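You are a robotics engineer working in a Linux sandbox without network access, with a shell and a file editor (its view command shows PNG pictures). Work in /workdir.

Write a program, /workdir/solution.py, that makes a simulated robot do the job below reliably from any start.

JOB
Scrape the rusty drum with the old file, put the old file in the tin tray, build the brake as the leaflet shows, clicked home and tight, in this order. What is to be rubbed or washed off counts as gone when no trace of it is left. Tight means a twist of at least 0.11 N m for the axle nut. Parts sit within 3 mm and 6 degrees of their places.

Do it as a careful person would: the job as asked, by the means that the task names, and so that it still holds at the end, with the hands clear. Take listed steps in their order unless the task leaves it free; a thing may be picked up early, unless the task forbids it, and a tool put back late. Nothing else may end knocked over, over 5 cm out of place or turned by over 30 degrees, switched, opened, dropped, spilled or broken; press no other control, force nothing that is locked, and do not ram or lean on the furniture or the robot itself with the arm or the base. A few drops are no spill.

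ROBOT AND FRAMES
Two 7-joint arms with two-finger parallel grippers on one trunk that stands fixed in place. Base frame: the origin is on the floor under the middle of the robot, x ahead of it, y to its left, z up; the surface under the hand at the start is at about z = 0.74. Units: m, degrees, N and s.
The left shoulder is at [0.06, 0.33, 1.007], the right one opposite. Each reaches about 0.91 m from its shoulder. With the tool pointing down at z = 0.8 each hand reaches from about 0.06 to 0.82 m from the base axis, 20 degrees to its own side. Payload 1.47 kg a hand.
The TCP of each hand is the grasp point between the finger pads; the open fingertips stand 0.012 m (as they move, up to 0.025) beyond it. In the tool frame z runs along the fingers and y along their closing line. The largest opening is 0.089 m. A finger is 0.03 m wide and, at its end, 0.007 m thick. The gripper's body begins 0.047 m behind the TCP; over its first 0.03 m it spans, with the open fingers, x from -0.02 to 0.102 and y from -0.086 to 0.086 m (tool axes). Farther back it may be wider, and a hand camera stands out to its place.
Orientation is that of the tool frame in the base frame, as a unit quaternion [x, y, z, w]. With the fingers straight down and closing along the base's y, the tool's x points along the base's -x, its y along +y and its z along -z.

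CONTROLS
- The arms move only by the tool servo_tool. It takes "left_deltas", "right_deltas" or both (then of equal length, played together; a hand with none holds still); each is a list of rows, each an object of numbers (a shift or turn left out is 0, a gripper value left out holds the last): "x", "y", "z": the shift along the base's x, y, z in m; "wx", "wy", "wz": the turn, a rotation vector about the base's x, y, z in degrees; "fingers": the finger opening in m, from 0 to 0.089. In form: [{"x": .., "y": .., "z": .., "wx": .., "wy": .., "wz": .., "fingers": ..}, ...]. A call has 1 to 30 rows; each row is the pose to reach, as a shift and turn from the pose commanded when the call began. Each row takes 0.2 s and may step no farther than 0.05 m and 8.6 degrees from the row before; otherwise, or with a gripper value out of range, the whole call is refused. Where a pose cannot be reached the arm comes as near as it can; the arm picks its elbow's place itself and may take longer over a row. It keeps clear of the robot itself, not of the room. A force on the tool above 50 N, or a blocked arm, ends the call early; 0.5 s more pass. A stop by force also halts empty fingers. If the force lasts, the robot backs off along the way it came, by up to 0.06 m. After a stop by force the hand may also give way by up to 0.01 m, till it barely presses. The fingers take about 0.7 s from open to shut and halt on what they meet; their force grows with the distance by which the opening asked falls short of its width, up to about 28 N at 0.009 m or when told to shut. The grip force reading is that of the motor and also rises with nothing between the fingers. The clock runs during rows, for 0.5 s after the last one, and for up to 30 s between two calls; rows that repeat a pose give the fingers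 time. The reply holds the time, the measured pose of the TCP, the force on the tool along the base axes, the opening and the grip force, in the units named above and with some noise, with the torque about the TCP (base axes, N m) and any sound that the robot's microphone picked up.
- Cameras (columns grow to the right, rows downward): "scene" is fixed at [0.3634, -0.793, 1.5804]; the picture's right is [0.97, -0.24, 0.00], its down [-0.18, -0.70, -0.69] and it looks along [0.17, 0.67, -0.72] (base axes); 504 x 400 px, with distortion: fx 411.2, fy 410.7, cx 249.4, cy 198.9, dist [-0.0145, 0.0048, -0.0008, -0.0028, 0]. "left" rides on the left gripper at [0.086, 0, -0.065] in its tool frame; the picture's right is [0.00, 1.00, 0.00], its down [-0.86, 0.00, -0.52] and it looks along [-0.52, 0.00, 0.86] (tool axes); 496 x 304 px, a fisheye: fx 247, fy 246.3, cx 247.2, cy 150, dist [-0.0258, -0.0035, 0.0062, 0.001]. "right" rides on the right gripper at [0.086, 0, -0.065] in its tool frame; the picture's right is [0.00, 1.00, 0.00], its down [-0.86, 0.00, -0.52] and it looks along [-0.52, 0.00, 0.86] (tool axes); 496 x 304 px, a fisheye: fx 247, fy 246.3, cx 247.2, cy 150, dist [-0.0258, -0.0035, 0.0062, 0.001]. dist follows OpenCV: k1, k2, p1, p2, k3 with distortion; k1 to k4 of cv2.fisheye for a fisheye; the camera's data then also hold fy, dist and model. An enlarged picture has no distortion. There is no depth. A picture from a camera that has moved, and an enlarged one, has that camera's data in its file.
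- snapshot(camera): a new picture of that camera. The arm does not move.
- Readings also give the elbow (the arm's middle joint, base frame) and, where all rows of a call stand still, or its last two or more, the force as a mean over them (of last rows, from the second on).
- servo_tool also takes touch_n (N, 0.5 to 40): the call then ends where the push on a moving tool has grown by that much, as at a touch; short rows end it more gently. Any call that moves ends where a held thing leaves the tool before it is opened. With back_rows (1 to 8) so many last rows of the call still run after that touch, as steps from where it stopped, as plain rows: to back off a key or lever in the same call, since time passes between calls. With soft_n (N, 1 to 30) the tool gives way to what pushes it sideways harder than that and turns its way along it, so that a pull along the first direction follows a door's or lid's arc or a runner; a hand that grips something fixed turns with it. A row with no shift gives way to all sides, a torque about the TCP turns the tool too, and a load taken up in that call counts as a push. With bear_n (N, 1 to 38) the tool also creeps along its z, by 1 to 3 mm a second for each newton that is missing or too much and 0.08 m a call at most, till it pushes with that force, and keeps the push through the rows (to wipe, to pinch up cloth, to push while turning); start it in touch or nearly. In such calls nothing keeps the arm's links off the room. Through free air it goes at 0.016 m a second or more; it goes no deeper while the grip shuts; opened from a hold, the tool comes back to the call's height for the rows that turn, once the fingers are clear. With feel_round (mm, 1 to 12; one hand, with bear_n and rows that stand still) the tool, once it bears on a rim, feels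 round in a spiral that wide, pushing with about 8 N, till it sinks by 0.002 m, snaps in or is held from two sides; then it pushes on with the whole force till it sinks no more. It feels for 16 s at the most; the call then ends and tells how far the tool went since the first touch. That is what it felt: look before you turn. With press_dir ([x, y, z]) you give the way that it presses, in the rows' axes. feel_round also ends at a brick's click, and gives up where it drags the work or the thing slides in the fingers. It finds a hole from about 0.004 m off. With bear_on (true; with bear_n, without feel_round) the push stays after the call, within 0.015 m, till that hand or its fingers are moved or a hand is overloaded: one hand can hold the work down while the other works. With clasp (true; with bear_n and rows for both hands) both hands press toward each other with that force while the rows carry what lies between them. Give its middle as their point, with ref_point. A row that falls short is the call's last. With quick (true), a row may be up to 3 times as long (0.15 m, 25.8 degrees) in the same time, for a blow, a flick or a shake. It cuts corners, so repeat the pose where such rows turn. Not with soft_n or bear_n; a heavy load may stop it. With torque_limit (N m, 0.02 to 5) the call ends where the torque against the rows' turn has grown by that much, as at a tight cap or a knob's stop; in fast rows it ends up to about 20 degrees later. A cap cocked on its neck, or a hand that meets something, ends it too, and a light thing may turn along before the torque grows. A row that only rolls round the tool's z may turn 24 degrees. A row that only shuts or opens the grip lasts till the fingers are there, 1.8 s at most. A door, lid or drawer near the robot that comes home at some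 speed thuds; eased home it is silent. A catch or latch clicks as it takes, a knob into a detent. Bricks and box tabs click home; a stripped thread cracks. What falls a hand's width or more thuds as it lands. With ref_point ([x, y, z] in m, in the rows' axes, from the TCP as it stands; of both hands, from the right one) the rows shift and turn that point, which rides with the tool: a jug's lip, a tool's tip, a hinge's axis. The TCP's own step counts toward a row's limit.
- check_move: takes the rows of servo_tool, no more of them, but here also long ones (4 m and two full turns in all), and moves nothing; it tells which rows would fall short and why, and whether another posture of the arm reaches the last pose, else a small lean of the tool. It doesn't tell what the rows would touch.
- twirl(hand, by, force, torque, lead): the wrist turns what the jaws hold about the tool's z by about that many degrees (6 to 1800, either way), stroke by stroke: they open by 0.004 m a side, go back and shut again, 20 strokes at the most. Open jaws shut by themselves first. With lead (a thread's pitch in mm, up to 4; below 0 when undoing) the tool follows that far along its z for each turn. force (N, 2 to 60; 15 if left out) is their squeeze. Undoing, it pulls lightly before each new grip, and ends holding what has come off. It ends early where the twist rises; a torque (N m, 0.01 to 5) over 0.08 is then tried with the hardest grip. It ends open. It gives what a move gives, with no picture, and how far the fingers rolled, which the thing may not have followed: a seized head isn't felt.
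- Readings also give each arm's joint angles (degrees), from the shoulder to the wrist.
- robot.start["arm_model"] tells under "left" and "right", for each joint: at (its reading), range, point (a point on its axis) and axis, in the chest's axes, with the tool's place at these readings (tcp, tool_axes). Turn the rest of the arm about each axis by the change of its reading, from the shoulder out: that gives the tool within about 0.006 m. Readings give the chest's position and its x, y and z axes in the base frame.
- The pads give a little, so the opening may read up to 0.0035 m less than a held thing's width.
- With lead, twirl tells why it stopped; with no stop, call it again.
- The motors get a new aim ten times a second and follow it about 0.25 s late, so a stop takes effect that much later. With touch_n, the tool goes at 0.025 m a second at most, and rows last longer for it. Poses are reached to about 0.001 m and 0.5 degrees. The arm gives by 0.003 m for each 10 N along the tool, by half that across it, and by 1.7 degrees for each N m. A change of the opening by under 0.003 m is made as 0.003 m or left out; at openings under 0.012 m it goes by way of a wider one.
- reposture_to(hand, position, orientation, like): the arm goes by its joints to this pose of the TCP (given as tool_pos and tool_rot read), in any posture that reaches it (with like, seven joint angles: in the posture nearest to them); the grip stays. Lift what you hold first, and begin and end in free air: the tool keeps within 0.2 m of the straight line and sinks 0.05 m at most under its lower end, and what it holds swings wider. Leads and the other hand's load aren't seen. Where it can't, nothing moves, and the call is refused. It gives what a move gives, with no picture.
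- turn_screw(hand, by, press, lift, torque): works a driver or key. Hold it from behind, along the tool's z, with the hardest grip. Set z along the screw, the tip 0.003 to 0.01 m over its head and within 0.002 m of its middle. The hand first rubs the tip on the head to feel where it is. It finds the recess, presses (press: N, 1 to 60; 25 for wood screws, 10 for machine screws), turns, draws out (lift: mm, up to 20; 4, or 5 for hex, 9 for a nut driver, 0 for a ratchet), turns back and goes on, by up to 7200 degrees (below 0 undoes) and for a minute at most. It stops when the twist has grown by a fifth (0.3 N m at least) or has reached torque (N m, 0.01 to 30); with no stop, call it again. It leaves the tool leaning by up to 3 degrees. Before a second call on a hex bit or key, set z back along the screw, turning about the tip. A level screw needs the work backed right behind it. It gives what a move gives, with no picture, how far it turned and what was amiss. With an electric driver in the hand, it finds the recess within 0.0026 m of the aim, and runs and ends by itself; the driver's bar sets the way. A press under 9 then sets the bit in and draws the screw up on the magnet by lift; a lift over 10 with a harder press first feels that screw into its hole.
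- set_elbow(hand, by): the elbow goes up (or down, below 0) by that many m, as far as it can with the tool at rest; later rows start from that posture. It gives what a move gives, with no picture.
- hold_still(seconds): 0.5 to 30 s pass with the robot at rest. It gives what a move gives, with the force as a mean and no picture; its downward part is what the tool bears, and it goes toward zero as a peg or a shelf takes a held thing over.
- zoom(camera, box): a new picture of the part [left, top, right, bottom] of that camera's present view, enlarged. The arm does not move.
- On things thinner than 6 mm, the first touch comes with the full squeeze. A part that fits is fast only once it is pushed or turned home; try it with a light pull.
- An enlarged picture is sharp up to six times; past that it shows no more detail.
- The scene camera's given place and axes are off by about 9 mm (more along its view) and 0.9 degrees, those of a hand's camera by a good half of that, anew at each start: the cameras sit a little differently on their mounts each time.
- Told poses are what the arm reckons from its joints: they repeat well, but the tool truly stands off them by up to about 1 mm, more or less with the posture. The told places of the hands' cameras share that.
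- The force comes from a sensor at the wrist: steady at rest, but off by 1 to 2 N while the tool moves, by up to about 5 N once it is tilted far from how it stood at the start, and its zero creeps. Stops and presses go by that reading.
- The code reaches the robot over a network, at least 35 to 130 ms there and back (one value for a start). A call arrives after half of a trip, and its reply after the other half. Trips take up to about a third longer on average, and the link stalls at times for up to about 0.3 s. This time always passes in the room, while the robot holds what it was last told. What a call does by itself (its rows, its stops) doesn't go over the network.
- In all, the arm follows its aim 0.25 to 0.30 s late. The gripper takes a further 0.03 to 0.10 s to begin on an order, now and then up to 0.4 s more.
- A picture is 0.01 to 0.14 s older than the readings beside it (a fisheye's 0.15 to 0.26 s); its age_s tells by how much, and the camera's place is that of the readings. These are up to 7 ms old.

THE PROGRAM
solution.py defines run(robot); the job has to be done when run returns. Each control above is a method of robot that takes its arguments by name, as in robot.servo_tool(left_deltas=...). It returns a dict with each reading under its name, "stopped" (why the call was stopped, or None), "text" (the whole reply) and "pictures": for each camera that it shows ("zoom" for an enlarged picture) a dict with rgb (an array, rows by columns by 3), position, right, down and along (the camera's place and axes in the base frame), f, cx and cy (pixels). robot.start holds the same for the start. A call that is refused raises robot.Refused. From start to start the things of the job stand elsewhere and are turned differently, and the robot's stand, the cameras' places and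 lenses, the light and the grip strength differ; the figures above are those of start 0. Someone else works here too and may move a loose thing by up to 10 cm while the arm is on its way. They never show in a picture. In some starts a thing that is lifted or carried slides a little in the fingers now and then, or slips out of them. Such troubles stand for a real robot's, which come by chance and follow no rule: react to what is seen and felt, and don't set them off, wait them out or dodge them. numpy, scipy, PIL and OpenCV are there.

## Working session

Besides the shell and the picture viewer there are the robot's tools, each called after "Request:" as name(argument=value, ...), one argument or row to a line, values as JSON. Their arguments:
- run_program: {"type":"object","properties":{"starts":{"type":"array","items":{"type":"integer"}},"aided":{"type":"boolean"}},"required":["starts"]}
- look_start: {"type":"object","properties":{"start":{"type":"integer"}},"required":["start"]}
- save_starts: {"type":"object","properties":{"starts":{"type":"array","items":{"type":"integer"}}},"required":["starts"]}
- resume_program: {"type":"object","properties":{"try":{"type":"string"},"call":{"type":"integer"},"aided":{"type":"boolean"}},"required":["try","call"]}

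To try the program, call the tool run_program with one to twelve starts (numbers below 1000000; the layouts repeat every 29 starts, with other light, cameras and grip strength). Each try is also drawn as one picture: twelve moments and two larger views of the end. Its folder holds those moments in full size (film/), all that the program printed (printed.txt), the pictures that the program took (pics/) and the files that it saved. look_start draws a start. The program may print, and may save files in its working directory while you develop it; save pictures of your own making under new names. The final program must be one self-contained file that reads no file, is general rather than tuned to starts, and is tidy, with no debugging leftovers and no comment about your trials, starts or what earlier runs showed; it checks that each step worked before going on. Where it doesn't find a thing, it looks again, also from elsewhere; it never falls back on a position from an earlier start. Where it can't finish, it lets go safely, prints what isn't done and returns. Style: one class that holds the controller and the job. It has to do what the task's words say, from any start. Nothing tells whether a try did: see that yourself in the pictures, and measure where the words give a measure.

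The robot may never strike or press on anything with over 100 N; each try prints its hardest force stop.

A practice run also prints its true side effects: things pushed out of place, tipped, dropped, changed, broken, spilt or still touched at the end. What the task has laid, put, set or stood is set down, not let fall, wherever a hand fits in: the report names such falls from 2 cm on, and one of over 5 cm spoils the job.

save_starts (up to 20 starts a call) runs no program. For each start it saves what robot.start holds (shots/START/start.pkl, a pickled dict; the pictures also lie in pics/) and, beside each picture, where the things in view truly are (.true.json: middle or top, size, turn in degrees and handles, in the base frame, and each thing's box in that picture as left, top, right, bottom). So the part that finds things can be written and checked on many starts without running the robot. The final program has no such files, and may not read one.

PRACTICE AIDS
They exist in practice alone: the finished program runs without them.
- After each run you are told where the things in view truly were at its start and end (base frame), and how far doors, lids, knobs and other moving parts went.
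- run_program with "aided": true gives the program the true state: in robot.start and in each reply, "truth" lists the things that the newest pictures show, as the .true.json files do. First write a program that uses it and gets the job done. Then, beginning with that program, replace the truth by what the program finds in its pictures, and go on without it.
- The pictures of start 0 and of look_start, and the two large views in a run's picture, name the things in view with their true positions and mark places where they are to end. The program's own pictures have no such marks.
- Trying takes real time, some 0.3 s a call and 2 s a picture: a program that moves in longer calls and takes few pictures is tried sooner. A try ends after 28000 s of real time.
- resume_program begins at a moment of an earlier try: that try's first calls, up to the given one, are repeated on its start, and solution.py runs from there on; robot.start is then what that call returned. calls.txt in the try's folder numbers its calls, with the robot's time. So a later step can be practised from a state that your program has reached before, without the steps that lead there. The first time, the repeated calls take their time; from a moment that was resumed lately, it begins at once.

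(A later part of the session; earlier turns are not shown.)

```bash
cd /workdir; sed -n '/CHECKPOINT s/,$p' runs/035_start8/detail.txt | grep -v '^ \.' | cut -c1-330
```

```text
== CHECKPOINT s call 165 t269
== CHECKPOINT 9 call 165 t269
   [50] glance bearing [ 0.4 -0.  -0.2] [ 0. -0. -0.] q 0.92
#177 t294 picked bearing lean 20 left [716.5 371.7 809.7] F [ 0.1 -0.4 -0.3] w 40.0
   [51] held bearing [-0.   0.1 -0. ] [-0.  -0.7 -0. ] q 0.9
#187 t308   touch left off [ 0.2 -0.2  1.8] [-0.3 -0.4  0. ] F [ 0.2 -0.5  0.4] w 40.0
#188 t310   press 6  left off [ 0.3 -0.2  1.5] [-0.5 -0.8 -0. ] F [ 0.5 -0.3  6.1] w 40.0
#189 t312   press 14  left off [ 0.4 -0.3  0.8] [-1.  -1.5 -0.1] F [-1.4  0.9 13.4] w 40.0
#192 t316   unloaded left off [-0.3 -0.1  1.2] [-0.4 -0.8 -0.1] F [ 2.3 -1.4  3.5] w 40.0
   [52] glance bearing [-0.5 -0.   0.8] [ 0.2  0.3 -0. ] q 0.92
#204 t337   press 8  right off [ 0.2 -0.1 -0.7] [0. 0. 0.] F [-1.3 -1.2  7.7] w 21.6
#205 t339   press 20  right off [-0.1 -0.  -0.8] [0. 0. 0.] F [-3.3 -2.4 21.9] w 22.0
#206 t341   press 30  right off [-0.1 -0.1 -0.9] [0. 0. 0.] F [-7.4 -3.8 33.1] w 22.3
   poked bearing False
== CHECKPOINT 10 call 209 t346
   [53] glance spacer [ 0.1 -0.4 -0.1] [-0. -0. -0.] q 0.93
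#222 t365 picked spacer lean 0 left [499.6 450.  800.9] F [ 0.3 -0.4  0.2] w 24.1
   [54] held spacer [-0.2 -0.  -0. ] [ 0.  -0.1  0. ] q 0.9
#232 t379   touch left off [ 0.2 -0.1 -0.1] [ 0.1 -0.1  0.2] F [ 0.4 -0.3  1.2] w 24.1
#233 t382   press 6  left off [ 0.1 -0.1 -0.1] [-0.1 -0.4  0.2] F [ 0.9 -0.4  5.1] w 24.1
#236 t385   unloaded left off [ 0.2 -0.  -0.1] [ 0.1 -0.1  0.2] F [ 0.6 -0.5  1.3] w 24.1
   [55] glance spacer [ 0.1 -0.2 -0.2] [ 0.  0. -0.] q 0.94
== CHECKPOINT 12 call 240 t389
   [56] glance bearing [ 0.6  0.2 -0.1] [-0.  0.  0.] q 0.91
#252 t404 picked bearing lean 10 left [729.6  31.6 798.4] F [ 0.1 -0.5 -0.1] w 40.0
   [57] held bearing [-0.3 -0.4 -0.6] [-0.2 -0.2 -0. ] q 0.93
#262 t416   touch left off [ 0.3 -0.4  4.7] [-0.2 -0.1  0.1] F [ 1.6 -1.2 -0.1] w 40.0
#263 t418   press 6  left off [-0.1 -0.1  4.3] [-0.3 -0.3  0.1] F [ 1.6 -1.2  4.5] w 40.0
   #264 servo: the left tool went since the first touch: [-0.0003, 0.0005, -0.0075] | stopped in row 2 (left hand): it sank and bears again, or is held from two sides
#264 t433   press 10 {'feel_round': 2} left off [-0.4  0.5 -3.1] [-0.4 -0.4 -0.5] F [ 0.7 -0.8  1.6] w 39.6
#265 t435   press 14  left off [-0.6  0.6 -3.1] [-0.8 -0.9 -0.6] F [-2.4  1.2 14.5] w 39.6
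#268 t438   unloaded left off [-0.5  0.6 -3.3] [-0.7 -0.5 -0.5] F [ 0.2 -0.9  4. ] w 39.6
   [58] glance bearing [ 0.  -0.  -1.6] [ 0.1  0.  -0. ] q 0.91
#282 t458   press 8  right off [ 0.2 -0.5 -3.4] [0. 0. 0.] F [-1.  -1.   8.2] w 22.0
#283 t461   press 20  right off [-0.2 -0.4 -3.4] [0. 0. 0.] F [-1.8 -1.7 21.9] w 22.3
#284 t463   press 30  right off [-0.2  0.3 -3.2] [0. 0. 0.] F [-4.9 -1.9 31.9] w 18.4
   #290 servo: stopped in row 2 (right hand): the held thing left the tool
Looking again: a thing slipped out of the fingers
#334 t522 surveyed
   [71] glance bearing [ 1.1  1.2 -0.1] [-0.  0.  0.] q 0.73
#343 t539 picked bearing lean 0 right [614.  -59.4 917.7] F [ 0.3 -0.3 -0.2] w 39.6
   [72] held bearing [-1.2 -0.1  1.7] [-0.2 -0.  -0. ] q 0.91
#353 t549   touch right off [0.2 0.1 6.7] [ 0.1  0.1 -0.1] F [ 0.4 -0.1 -0.5] w 39.6
#354 t551   press 6  right off [-0.1  0.2 -0.6] [ 0.5 -0.4 -0. ] F [6.  3.2 1.4] w 39.6
#355 t554   press 14  right off [-0.2  0.1 -2.2] [ 0.6 -0.9  0. ] F [ 3.9  2.2 12.4] w 39.6
#358 t557   unloaded right off [-0.1  0.2 -2.2] [ 0.3 -0.3 -0.1] F [3.  1.2 3.1] w 39.6
   [73] glance bearing [-0.3  0.5 -1.7] [0. 0. 0.] q 0.91
#371 t572   press 8  right off [-0.1 -0.4 -3.3] [0. 0. 0.] F [ 1.1 -0.3  7.8] w 21.6
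#372 t574   press 20  right off [-0.3 -0.4 -3.3] [0. 0. 0.] F [-1.6 -0.8 21.5] w 22.3
#373 t577   press 30  right off [-0.5 -0.2 -3.3] [0. 0. 0.] F [-3.5 -2.2 32.5] w 22.7
   poked bearing False
== CHECKPOINT 13 call 376 t580
   [74] glance nut [-0.2  1.1 -0.1] [ 0.   0.  -0.1] q 0.9
#388 t599 picked nut lean 0 right [379.6 262.3 801. ] F [ 0.3 -0.4 -0.3] w 18.7
   [75] held nut [0.  0.1 0.2] [ 0.1 -0.5 -0. ] q 0.9
   #399 twirl: fingers rolled: 720.0 | strokes: 6
   [76] glance nut [ 0.6 -0.  -0.4] [-0.1  0.3  0.1] q 0.9
   #402 twirl: fingers rolled: 720.0 | strokes: 6
   [77] glance nut [ 0.8  0.1 -0.3] [-0.2  0.5  0.2] q 0.88
   #405 twirl: fingers rolled: 682.0 | strokes: 7 | stopped: the twist at the wrist rose to the torque asked for
   [78] glance nut [ 0.4 -0.  -0.1] [-0.3  0.8  0.6] q 0.84
   #408 twirl: fingers rolled: 1.0 | strokes: 2 | stopped: the twist at the wrist rose to the torque asked for
   [79] glance nut [0.1 0.  0. ] [-0.3  0.8  0.7] q 0.86
   #411 twirl: fingers rolled: 1.0 | strokes: 2 | stopped: the twist at the wrist rose to the torque asked for
   [80] glance nut [ 0.2 -0.   0.2] [-0.3  0.3  1.5] q 0.86
   #414 twirl: fingers rolled: 0.0 | strokes: 2 | stopped: the twist at the wrist rose to the torque asked for
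   [81] glance nut [-0.2 -0.   0.1] [-0.2  0.1  1.2] q 0.85
   #417 twirl: fingers rolled: 1.0 | strokes: 2 | stopped: the twist at the wrist rose to the torque asked for
   [82] glance nut [-0.3 -0.  -0. ] [-0.   0.1  1. ] q 0.84
   #420 twirl: fingers rolled: 1.0 | strokes: 2 | stopped: the twist at the wrist rose to the torque asked for
   [83] glance nut [-0.2  0.  -0.1] [0.  0.1 1.5] q 0.84
   #423 twirl: fingers rolled: 0.0 | strokes: 2 | stopped: the twist at the wrist rose to the torque asked for
   [84] glance nut [-0.2  0.  -0.2] [-0.1  0.2  1.5] q 0.85
   #426 twirl: fingers rolled: 1.0 | strokes: 2 | stopped: the twist at the wrist rose to the torque asked for
   [85] glance nut [ 0.   0.  -0.4] [0.  0.4 1.5] q 0.86
   [86] glance nut [0.5 0.2 1.1] [0.  0.  0.1] q 0.89
== CHECKPOINT 14 call 431 t857
   [87] glance cap [-0.7 -0.5  0.1] [-0.  0. -0.] q 0.85
#443 t876 picked cap lean 0 left [648.5 413.  804.5] F [-0.1  0.2 -0.1] w 52.6
   [88] held cap [ 0.2  0.  -0.2] [ 0.  -0.1  0. ] q 0.78
#453 t888   touch left off [-0.2 -0.   1.8] [-0.  -0.3  0.1] F [-0.3  0.3  0.5] w 52.6
#454 t890   press 6  left off [-0.5 -0.1  1.7] [-0.2 -0.5  0.1] F [0.  0.3 5.7] w 52.6
#455 t892   press 14  left off [-0.5  0.1  1.4] [-0.7 -1.1  0.1] F [ 0.   0.2 14.5] w 52.6
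#458 t896   unloaded left off [-0.3 -0.   1.6] [-0.2 -0.6 -0.1] F [-0.9  0.4  3.7] w 52.6
   [89] glance cap [-0.3  0.1  1.4] [0.2 0.3 0. ] q 0.82
#472 t916   press 8  right off [-0.9  0.9  0.3] [0. 0. 0.] F [ 0.5 -0.4  8.4] w 0.0
   #473 servo: heard: snap
#473 t919   press 20  right off [-1.4  0.4 -0.7] [0. 0. 0.] F [-0.7 -1.1 20.8] w 0.0
   poked cap True
== CHECKPOINT e call 477 t923
```

```bash
cd /workdir; sed -n '/CHECKPOINT s/,$p' runs/035_start10/detail.txt | grep -v '^ \.\|^  File\|^    [a-z]' | cut -c1-150; grep '#39[6-9]\|#40[0-6]' runs/035_start8/detail.txt | grep '^ \.' | cut -c1-150
```

```text
== CHECKPOINT s call 158 t262
== CHECKPOINT 0 call 158 t262
   [50] glance cylinder [ 0.7 -0.2  0. ] [-0.  -0.   0.3] q 0.88
#170 t282 picked cylinder lean 57 left [600.1 259.7 807.4] F [-1.1  1.5 -2.6] w 53.9
   #172 REFUSED reposture_to: it found no way there; nothing moved
   #174 REFUSED reposture_to: it found no way there; nothing moved
   #176 REFUSED reposture_to: it found no way there; nothing moved
   #178 REFUSED reposture_to: it found no way there; nothing moved
   #180 REFUSED reposture_to: it found no way there; nothing moved
   [51] held cylinder [-0.5  0.1 -0.6] [ 0.2  2.1 -0.2] q 0.86
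#197 t313 set down left [419.2  46.7 845.8] F [-0.1  0.9 -0.6] w 63.2
   [54] glance cylinder [0.1 0.1 0.1] [-0.  -0.   0.1] q 0.82
#209 t335 picked cylinder lean 0 right [431.8   9.2 798. ] F [ 0.5  0.1 -1.3] w 53.6
   [55] held cylinder [ 0.   0.3 -0.3] [-0.1 -4.1  0.1] q 0.85
#219 t346   touch right off [-0.5  0.   1.6] [0.4 0.4 0.1] F [ 1.5  0.6 -1.1] w 53.6
#220 t349   press 6  right off [-0.1  0.1  0.8] [0.3 0.2 0.1] F [0.2 0.1 5. ] w 53.6
#221 t351   press 14  right off [0.4 0.2 0.6] [ 0.4 -0.3  0.1] F [-0.5 -0.2 13.3] w 53.9
#224 t354   unloaded right off [-0.1  0.   0.8] [0.4 0.1 0.1] F [0.4 0.3 3.1] w 53.6
   [56] glance cylinder [-0.5  0.2  0.9] [-0.  -0.1  0.2] q 0.81
#237 t370   press 8  right off [0.  0.7 0.1] [0. 0. 0.] F [-0.7  0.   8. ] w 0.0
   #238 servo: heard: snap
#238 t372   press 20  right off [-0.6  0.5 -1.3] [0. 0. 0.] F [-4.4 -1.5 21.6] w 0.0
   poked cylinder True
== CHECKPOINT 1 call 242 t376
   [57] glance shoe [0.1 0.2 0. ] [0. 0. 0.] q 0.65
#254 t398 picked shoe lean 0 left [577.9 117.  812.8] F [-0.1  0.2 -1.4] w 7.2
   [58] held shoe [-0.5 -0.1  0.4] [ 0.1 -0.  -0.1] q 0.65
#264 t410   touch left off [-0.4  0.2 -0.6] [-0.1  0.  -0.2] F [ 0.1  0.4 -1.3] w 7.2
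#265 t412   press 6  left off [ 0.1 -0.1 -0.6] [-0.3 -0.  -0.2] F [0.7 0.2 4.3] w 7.2
#268 t416   unloaded left off [-0.6  0.1 -0.6] [-0.2  0.1 -0.2] F [-0.5  0.6  1. ] w 7.2
   [59] glance shoe [-0.2 -0.2 -0.1] [ 0.1  0.  -0.4] q 0.65
#279 t429   press 8  left off [ 0.9 -0.8  0.3] [0. 0. 0.] F [-1.   1.4  8.7] w 0.0
#280 t431   press 20  left off [ 0.8 -0.7  0.3] [0. 0. 0.] F [-3.4  3.2 21.5] w 0.0
#281 t434   press 30  left off [ 0.7 -0.5  0.3] [0. 0. 0.] F [-5.7  4.5 32.9] w 0.0
   poked shoe False
== CHECKPOINT 2 call 287 t441
   [60] glance shoe [-0.4  0.2 -0.1] [-0.   0.  -0.2] q 0.73
#300 t460 picked shoe lean 10 right [705.8  26.8 815.9] F [ 0.1  0.2 -2. ] w 7.2
   [61] held shoe [ 0.  -0.  -0.5] [ 0.2  1.1 -0.2] q 0.66
#310 t473   touch right off [-0.1  0.7 -0.7] [-0.1 -0.3 -0.2] F [ 0.3  0.1 -1.4] w 7.2
#311 t476   press 6  right off [ 0.2  0.8 -1. ] [-0.1 -0.7 -0.2] F [-1.7 -0.3  6. ] w 7.2
#314 t479   unloaded right off [ 0.3  0.8 -0.7] [-0.1 -0.3 -0.2] F [ 0.1  0.  -1.6] w 7.2
   [62] glance shoe [ 0.5  0.6 -0.3] [-0.1 -0.2  0.1] q 0.65
== CHECKPOINT 3 call 318 t482
   [63] glance spring [-0.3  0.1 -0. ] [-0. -0. -0.] q 0.95
#331 t510 picked spring lean 0 left [512.  247.6 809.8] F [0.2 0.5 0.2] w 9.9
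   [64] held spring [-0.3  0.1 -0.1] [ 0.   1.1 -0.1] q 0.89
#348 t536 taken over right [380.2 -90.9 985.4] F [0.3 0.1 0.3] w 9.9
   [65] held spring [-0.1  0.2 -0.1] [0.1 0.1 0.1] q 0.85
#358 t550   touch right off [ 0.4 -0.2  8.2] [ 0.1  0.3 -0.4] F [0.6 0.3 0. ] w 9.9
#359 t553   press 6  right off [-0.7  0.3  1.8] [-0.  -0.3 -0.2] F [1.8 2.  5.5] w 9.9
#360 t555   press 14  right off [-0.7  0.3  1.5] [ 0.2 -0.7 -0.2] F [ 1.3  0.7 13.3] w 9.9
#363 t558   unloaded right off [-0.5  0.2  1.7] [ 0.2 -0.3 -0.2] F [1.1 1.4 3.3] w 9.9
   [66] glance spring [-0.5 -0.  -0.1] [-0.   0.2  0.5] q 0.82
#376 t575   press 8  right off [1.4 0.4 1.1] [0. 0. 0.] F [-0.3 -0.4  8.1] w 0.0
   #377 servo: heard: snap
#377 t577   press 20  right off [ 0.9  0.1 -0.1] [0. 0. 0.] F [-3.5 -1.5 20.6] w 0.0
   poked spring True
== CHECKPOINT 4 call 381 t582
Traceback (most recent call last):
<run_path>.Trouble: there is no way to take the spring

 .#397 t611 servo r [613.6 -60.6 917.9] F [ 0.5 -0.1  0.6] M [ 4  1 -1] w18.7 g27 n2 {'touch_n': 3}
 .#398 t613 servo r [613.5 -60.7 917.9] F [1.1 0.  4.1] M [3 6 0] w18.7 g28 n8 {'bear_n': 5}
 .#399 t661 twirl r [612.9 -60.5 914.8] F [0.5 0.  0. ] M [-1  9 -2] w29.2 g0 n0 
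 .#402 t711 twirl r [612.7 -60.6 911.2] F [0.6 0.1 0.1] M [-2 10 -1] w29.2 g0 n0 
 .#405 t768 twirl r [612.7 -60.6 907.4] F [ 0.1 -0.6  0.1] M [ 9  4 -2] w29.2 g0 n0 
```

```bash
cd /workdir; sed -n '/CHECKPOINT s/,/CHECKPOINT 9/p' runs/035_start5/detail.txt | grep -v '^  File\|^    [a-z]\|repos\|hold_' | cut -c1-130 | awk '!/^ \./ || !/w88\.[0-9] g0/' | head -90
```

```text
== CHECKPOINT s call 158 t262
   [50] drum [  30.2 -267.    13. ] yaw 24.9
 .#167 t277 servo r [ 558.  -369.3  916.5] F [ 0.7  0.1 -0.4] M [0 5 0] w65.9 g0 n1 
 .#169 t281 servo r [ 642.9 -377.   842.5] F [ 0.2  0.2 -0.2] M [-3  2  0] w65.9 g0 n3 
   [52] glance drum [0.1 0.5 0.3] [-0.2  0.  -0. ] q 0.79
 .#172 t283 servo r [ 643.3 -376.   831.9] F [-0.1  0.3 -0.1] M [-4 -1  0] w65.9 g0 n2 
 .#173 t284 servo r [ 644.9 -376.9  832.9] F [ 0.   0.3 -0.2] M [-5  0  1] w65.9 g0 n2 
 .#174 t285 servo r [ 643.4 -376.2  832.8] F [ 0.1  0.2 -0.3] M [-4  2  1] w65.9 g0 n2 
 .#175 t288 servo r [ 643.4 -376.4  797.9] F [ 0.2  0.1 -0.2] M [ 0  3 -1] w65.9 g0 n2 {'touch_n': 4}
 .#176 t289 servo r [ 643.5 -376.8  798.1] F [ 0.   0.7 -0.3] M [-44  -6 -19] w52.0 g28 n1 
#176 t289 grabbed right off [-0.2 -0.3  0.3] [0.  0.1 0.5] F [ 0.   0.7 -0.3] w 52.0
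 .#177 t294 servo r [ 589.7 -350.5  796.2] F [-0.7 -3.5 -0.2] M [37  1 13] w52.0 g28 n19 
 .#178 t295 servo r [ 589.7 -350.3  796.4] F [-1.7 -3.  -0.2] M [45  5 15] w52.0 g27 n3 
 .#179 t296 servo r [ 589.8 -350.2  796.6] F [-2.1 -2.7 -0.4] M [  9   9 -10] w52.0 g28 n3 
 .#180 t297 servo r [ 589.9 -350.1  796.7] F [-2.5 -1.5 -0.4] M [  9   8 -15] w52.0 g28 n3 
 .#181 t298 servo r [ 590.7 -349.9  798.4] F [ 0.1  0.3 -0.3] M [-5  2  0] w65.6 g0 n1 
 .#182 t300 servo r [ 590.  -349.6  853.3] F [ 0.3 -0.1 -0.5] M [1 5 1] w65.6 g0 n4 
   [53] drum [ -20.9 -239.8   13. ] yaw 4.2
 .#190 t308 servo r [ 532.  -320.8  927.4] F [ 0.5  0.  -0.1] M [1 5 1] w65.6 g0 n1 
 .#192 t311 servo r [ 591.  -349.6  841.5] F [0.  0.1 0. ] M [-1  1  1] w65.6 g0 n3 
   [55] glance drum [-0.3 -0.6  0.3] [-0.1  0.1  0.3] q 0.78
 .#195 t314 servo r [ 592.7 -351.2  832.8] F [ 0.5 -0.1 -0.3] M [1 8 1] w65.6 g0 n2 
 .#196 t315 servo r [ 592.3 -349.9  832.7] F [ 0.1  0.1 -0.3] M [-1  2  1] w65.6 g0 n2 
 .#197 t316 servo r [ 592.3 -349.9  832.7] F [ 0.   0.1 -0.4] M [-2  1  0] w65.6 g0 n2 
 .#198 t318 servo r [ 592.2 -350.9  797.4] F [0.3 0.1 0.2] M [-1  6  1] w65.6 g0 n2 {'touch_n': 4}
 .#199 t320 servo r [ 592.2 -350.6  797.6] F [ 0.3 -0.2  0.3] M [10  3  8] w51.5 g28 n1 
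#199 t320 grabbed right off [ 0.  -0.1 -0.1] [0.1 0.1 0.1] F [ 0.3 -0.2  0.3] w 51.5
 .#200 t323 servo r [ 595.8 -353.4  794.9] F [-1.  -2.1 -3.2] M [-6  0 -4] w51.5 g28 n15 
 .#201 t325 servo r [ 595.8 -353.2  795.1] F [-1.6 -2.4  0. ] M [-1  7  6] w51.5 g28 n3 
 .#202 t326 servo r [ 595.8 -353.1  795.3] F [-1.3 -2.3 -0.1] M [-1  2 15] w51.5 g28 n3 
 .#203 t327 servo r [ 595.8 -352.8  795.5] F [-1.4 -3.2 -0.1] M [51  5 19] w51.5 g27 n3 
 .#204 t328 servo r [ 595.3 -352.5  796.8] F [ 0.3  0.2 -0.1] M [-3  5  0] w66.4 g0 n1 
 .#205 t330 servo r [ 595.3 -352.1  851.6] F [ 0.2  0.4 -0.3] M [-5  4  0] w66.4 g0 n4 
   [56] drum [ -19.5 -243.4   13. ] yaw 0.4
 .#213 t338 servo r [ 535.7 -374.4  928. ] F [ 0.9 -0.1 -0.3] M [ 4 11  4] w20.8 g0 n1 
 .#215 t341 servo r [ 592.7 -260.7  844.9] F [0.  0.  0.1] M [0 0 1] w20.8 g0 n3 
   [58] glance drum [0.1 1.2 0.5] [-0.3  0.2  0.2] q 0.73
 .#218 t344 servo r [ 593.2 -258.   834.1] F [ 0.2  0.2 -0.3] M [-3  4  1] w20.8 g0 n2 
 .#219 t345 servo r [ 593.9 -259.2  835.2] F [0.3 0.  0.1] M [0 5 1] w20.8 g0 n2 
 .#220 t346 servo r [ 593.8 -258.2  834.4] F [ 0.3 -0.2  0. ] M [3 3 1] w20.8 g0 n2 
 .#221 t348 servo r [ 592.3 -258.6  799.6] F [ 0.3 -0.1  0.2] M [1 6 2] w20.8 g0 n2 {'touch_n': 4}
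 .#222 t349 servo r [ 592.5 -259.7  799.5] F [ 0.6 -2.7  0.1] M [-24   1   9] w7.2 g28 n1 
#222 t349 grabbed right off [-0.5 -1.  -0.2] [-0.5  0.2 -0.2] F [ 0.6 -2.7  0.1] w 7.2
 .#223 t356 servo r [ 593.5 -354.1  926.2] F [ 0.2 -2.9 -6.1] M [-33   0  11] w7.2 g28 n30 
 .#224 t357 servo r [ 594.3 -394.1  928.3] F [-0.2 -5.  -5.9] M [-32   4  16] w7.2 g28 n4 
 .#225 t358 servo l [ 340.7  479.9 1067.3] F [ 0.1  0.2 -0.3] M [-1  2  2] w22.7 g0 n1 
 .#227 t365 servo l [ 488.8 -324.7  872.8] F [ 2.7 -0.8  0.3] M [10 29 -4] w22.7 g0 n4 
   [59] glance drum [-1.3 -0.  -0.3] [-0.2 -0.1  0.2] q 0.43
 .#230 t367 servo l [ 496.8 -328.7  866. ] F [ 2.3 -1.1  0.4] M [13 28  2] w22.7 g0 n2 
 .#231 t368 servo l [ 496.1 -328.2  866.1] F [ 2.8 -1.   0.6] M [13 33 -2] w22.7 g0 n2 
 .#232 t370 servo l [ 496.2 -329.4  867.2] F [ 2.5 -0.9  0.4] M [11 29 -2] w22.7 g0 n2 
 .#233 t372 servo l [ 529.3 -344.8  840.2] F [ 2.2 -0.9  0.3] M [11 26  0] w22.7 g0 n3 {'touch_n': 4}
 .#234 t373 servo l [ 528.5 -345.1  839.1] F [ 0.3 -0.9  0.6] M [ 22  29 -11] w9.6 g28 n1 
#234 t373 grabbed left off [-0.7  0.3 -1.5] [ 0.2 -0.  -0.1] F [ 0.3 -0.9  0.6] w 9.6
 .#235 t374 servo r [ 594.3 -392.8  929. ] F [ 0.6 -1.9 -1.2] M [23  2 10] w21.1 g0 n1 
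 .#236 t376 servo r [ 595.1 -447.5  934.5] F [ 0.7 -1.9 -1.2] M [22  2 12] w21.1 g0 n4 
 .#237 t377 servo r [ 595.1 -447.3  934.3] F [ 0.7 -1.8 -1.2] M [22  2 12] w24.0 g0 n1 
 .#238 t379 servo r [ 594.6 -447.6 1030.3] F [ 0.4 -1.8 -1.1] M [22  1  8] w24.0 g0 n4 
 .#241 t386 servo r [ 593.4 -300.4  926.2] F [-1.2  0.3  0.8] M [  8 -11  13] w24.0 g0 n4 
   [60] glance drum [ 0.3 -0.6 -0. ] [-0.  -0.1  0.1] q 0.44
 .#244 t388 servo r [ 593.6 -306.6  919.4] F [-0.7  0.4  0.7] M [ 5 -7  9] w24.0 g0 n2 
 .#245 t389 servo r [ 595.1 -307.3  919.6] F [-1.3  0.5  0.6] M [  3 -13  15] w24.0 g0 n2 
 .#246 t390 servo r [ 593.7 -306.9  920.4] F [-1.   0.2  0.6] M [ 6 -9 11] w24.0 g0 n2 
 .#247 t393 servo r [ 593.8 -333.1  896.1] F [-1.   0.4  0.9] M [  7 -10  12] w24.0 g0 n2 {'touch_n': 4}
 .#248 t394 servo r [ 594.2 -333.1  896.2] F [0.7 0.3 0.8] M [  8 -14  11] w9.1 g28 n1 
#248 t394 grabbed right off [-0.  -0.1 -0.1] [ 0.2 -0.2  0.3] F [0.7 0.3 0.8] w 9.1
 .#249 t395 servo l [ 529.7 -345.2  840.7] F [ 2.1 -0.5  0.3] M [ 7 25 -3] w23.2 g0 n1 
 .#250 t397 servo l [ 464.2 -310.6  891.8] F [ 2.2 -0.9  0.5] M [12 27 -1] w23.2 g0 n7 
 .#251 t404 servo r [ 596.5 -578.2  832.7] F [  1.    0.8 -15.2] M [-4 11 15] w9.1 g28 n30 
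 .#252 t406 servo r [ 596.4 -587.1  818.3] F [-2.3  2.  -6.8] M [10 16 11] w9.1 g28 n4 
 .#253 t408 servo r [ 596.5 -587.3  818.9] F [ 0.8 -0.7 -1. ] M [19  8 10] w23.2 g0 n1 
   #254 servo: right hand out of reach, approached as far as the arm can: row 4 (row 4: the arm is stretched; short by 0.015 m and
 .#254 t409 servo r [ 594.9 -617.   842.6] F [ 0.6 -0.8 -1. ] M [20  7  8] w23.2 g0 n4 
 .#255 t411 servo l [ 463.9 -310.6  954.8] F [ 2.4 -1.   0.7] M [14 31 -1] w23.2 g0 n3 
Looking again: the drum is not where it was
 .#266 t426 servo l [ 340.   480.1 1067.5] F [ 0.6  0.3 -0.3] M [-4  8  1] w32.0 g0 n1 
#306 t473 surveyed
== CHECKPOINT 9 call 306 t473
```

```bash
cd /workdir; wc -l src/*.py tools/*.py *.py 2>/dev/null; ls runs | tail -30
```

```text
    14 src/00_head.py
    96 src/10_geom.py
   183 src/20_shapes.py
   314 src/30_vision.py
   270 src/40_hand.py
   312 src/50_robot.py
   137 src/55_survey.py
    46 src/58_grasping.py
   222 src/60_handling.py
   118 src/62_scrape.py
   186 src/66_drum.py
   127 src/70_brake.py
    47 tools/dev.py
     8 tools/ed.py
   162 tools/explib.py
   141 tools/geo.py
   118 tools/harness.py
    17 tools/mont.py
     5 tools/resume.py
    15 tools/show.py
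    10 tools/showlog.py
    89 tools/sim.py
    17 tools/truth.py
     9 a1.py
    11 a2.py
     9 a3.py
     5 a4.py
    17 a5.py
    10 b1.py
    38 c1.py
    49 c2.py
    30 d1.py
    16 e1.py
    11 e10.py
     9 e11.py
     7 e12.py
     9 e13.py
    29 e2.py
    35 e3.py
    43 e4.py
    35 e5.py
    30 e6.py
    50 e7.py
    20 e8.py
    21 e9.py
    17 m1.py
    22 m10.py
    13 m11.py
    20 m12.py
    19 m13.py
    12 m14.py
    12 m15.py
    17 m16.py
    12 m17.py
    13 m18.py
     9 m19.py
    30 m2.py
    11 m20.py
     5 m21.py
    23 m22.py
     9 m23.py
    20 m24.py
    11 m25.py
    17 m26.py
    12 m27.py
    15 m28.py
    16 m29.py
    31 m3.py
    25 m30.py
    14 m31.py
    18 m4.py
    26 m5.py
    10 m6.py
    12 m7.py
    14 m8.py
    13 m9.py
  2160 solution.py
    76 w0.py
  5881 total
027_start9
028_start0
028_start1
028_start10
028_start2
028_start3
028_start4
028_start5
028_start7
028_start8
029_start1
029_start2
030_start2
031_start2
032_start3
033_start3
034_start2
034_start4
035_start0
035_start1
035_start10
035_start11
035_start2
035_start3
035_start4
035_start5
035_start6
035_start7
035_start8
035_start9
```

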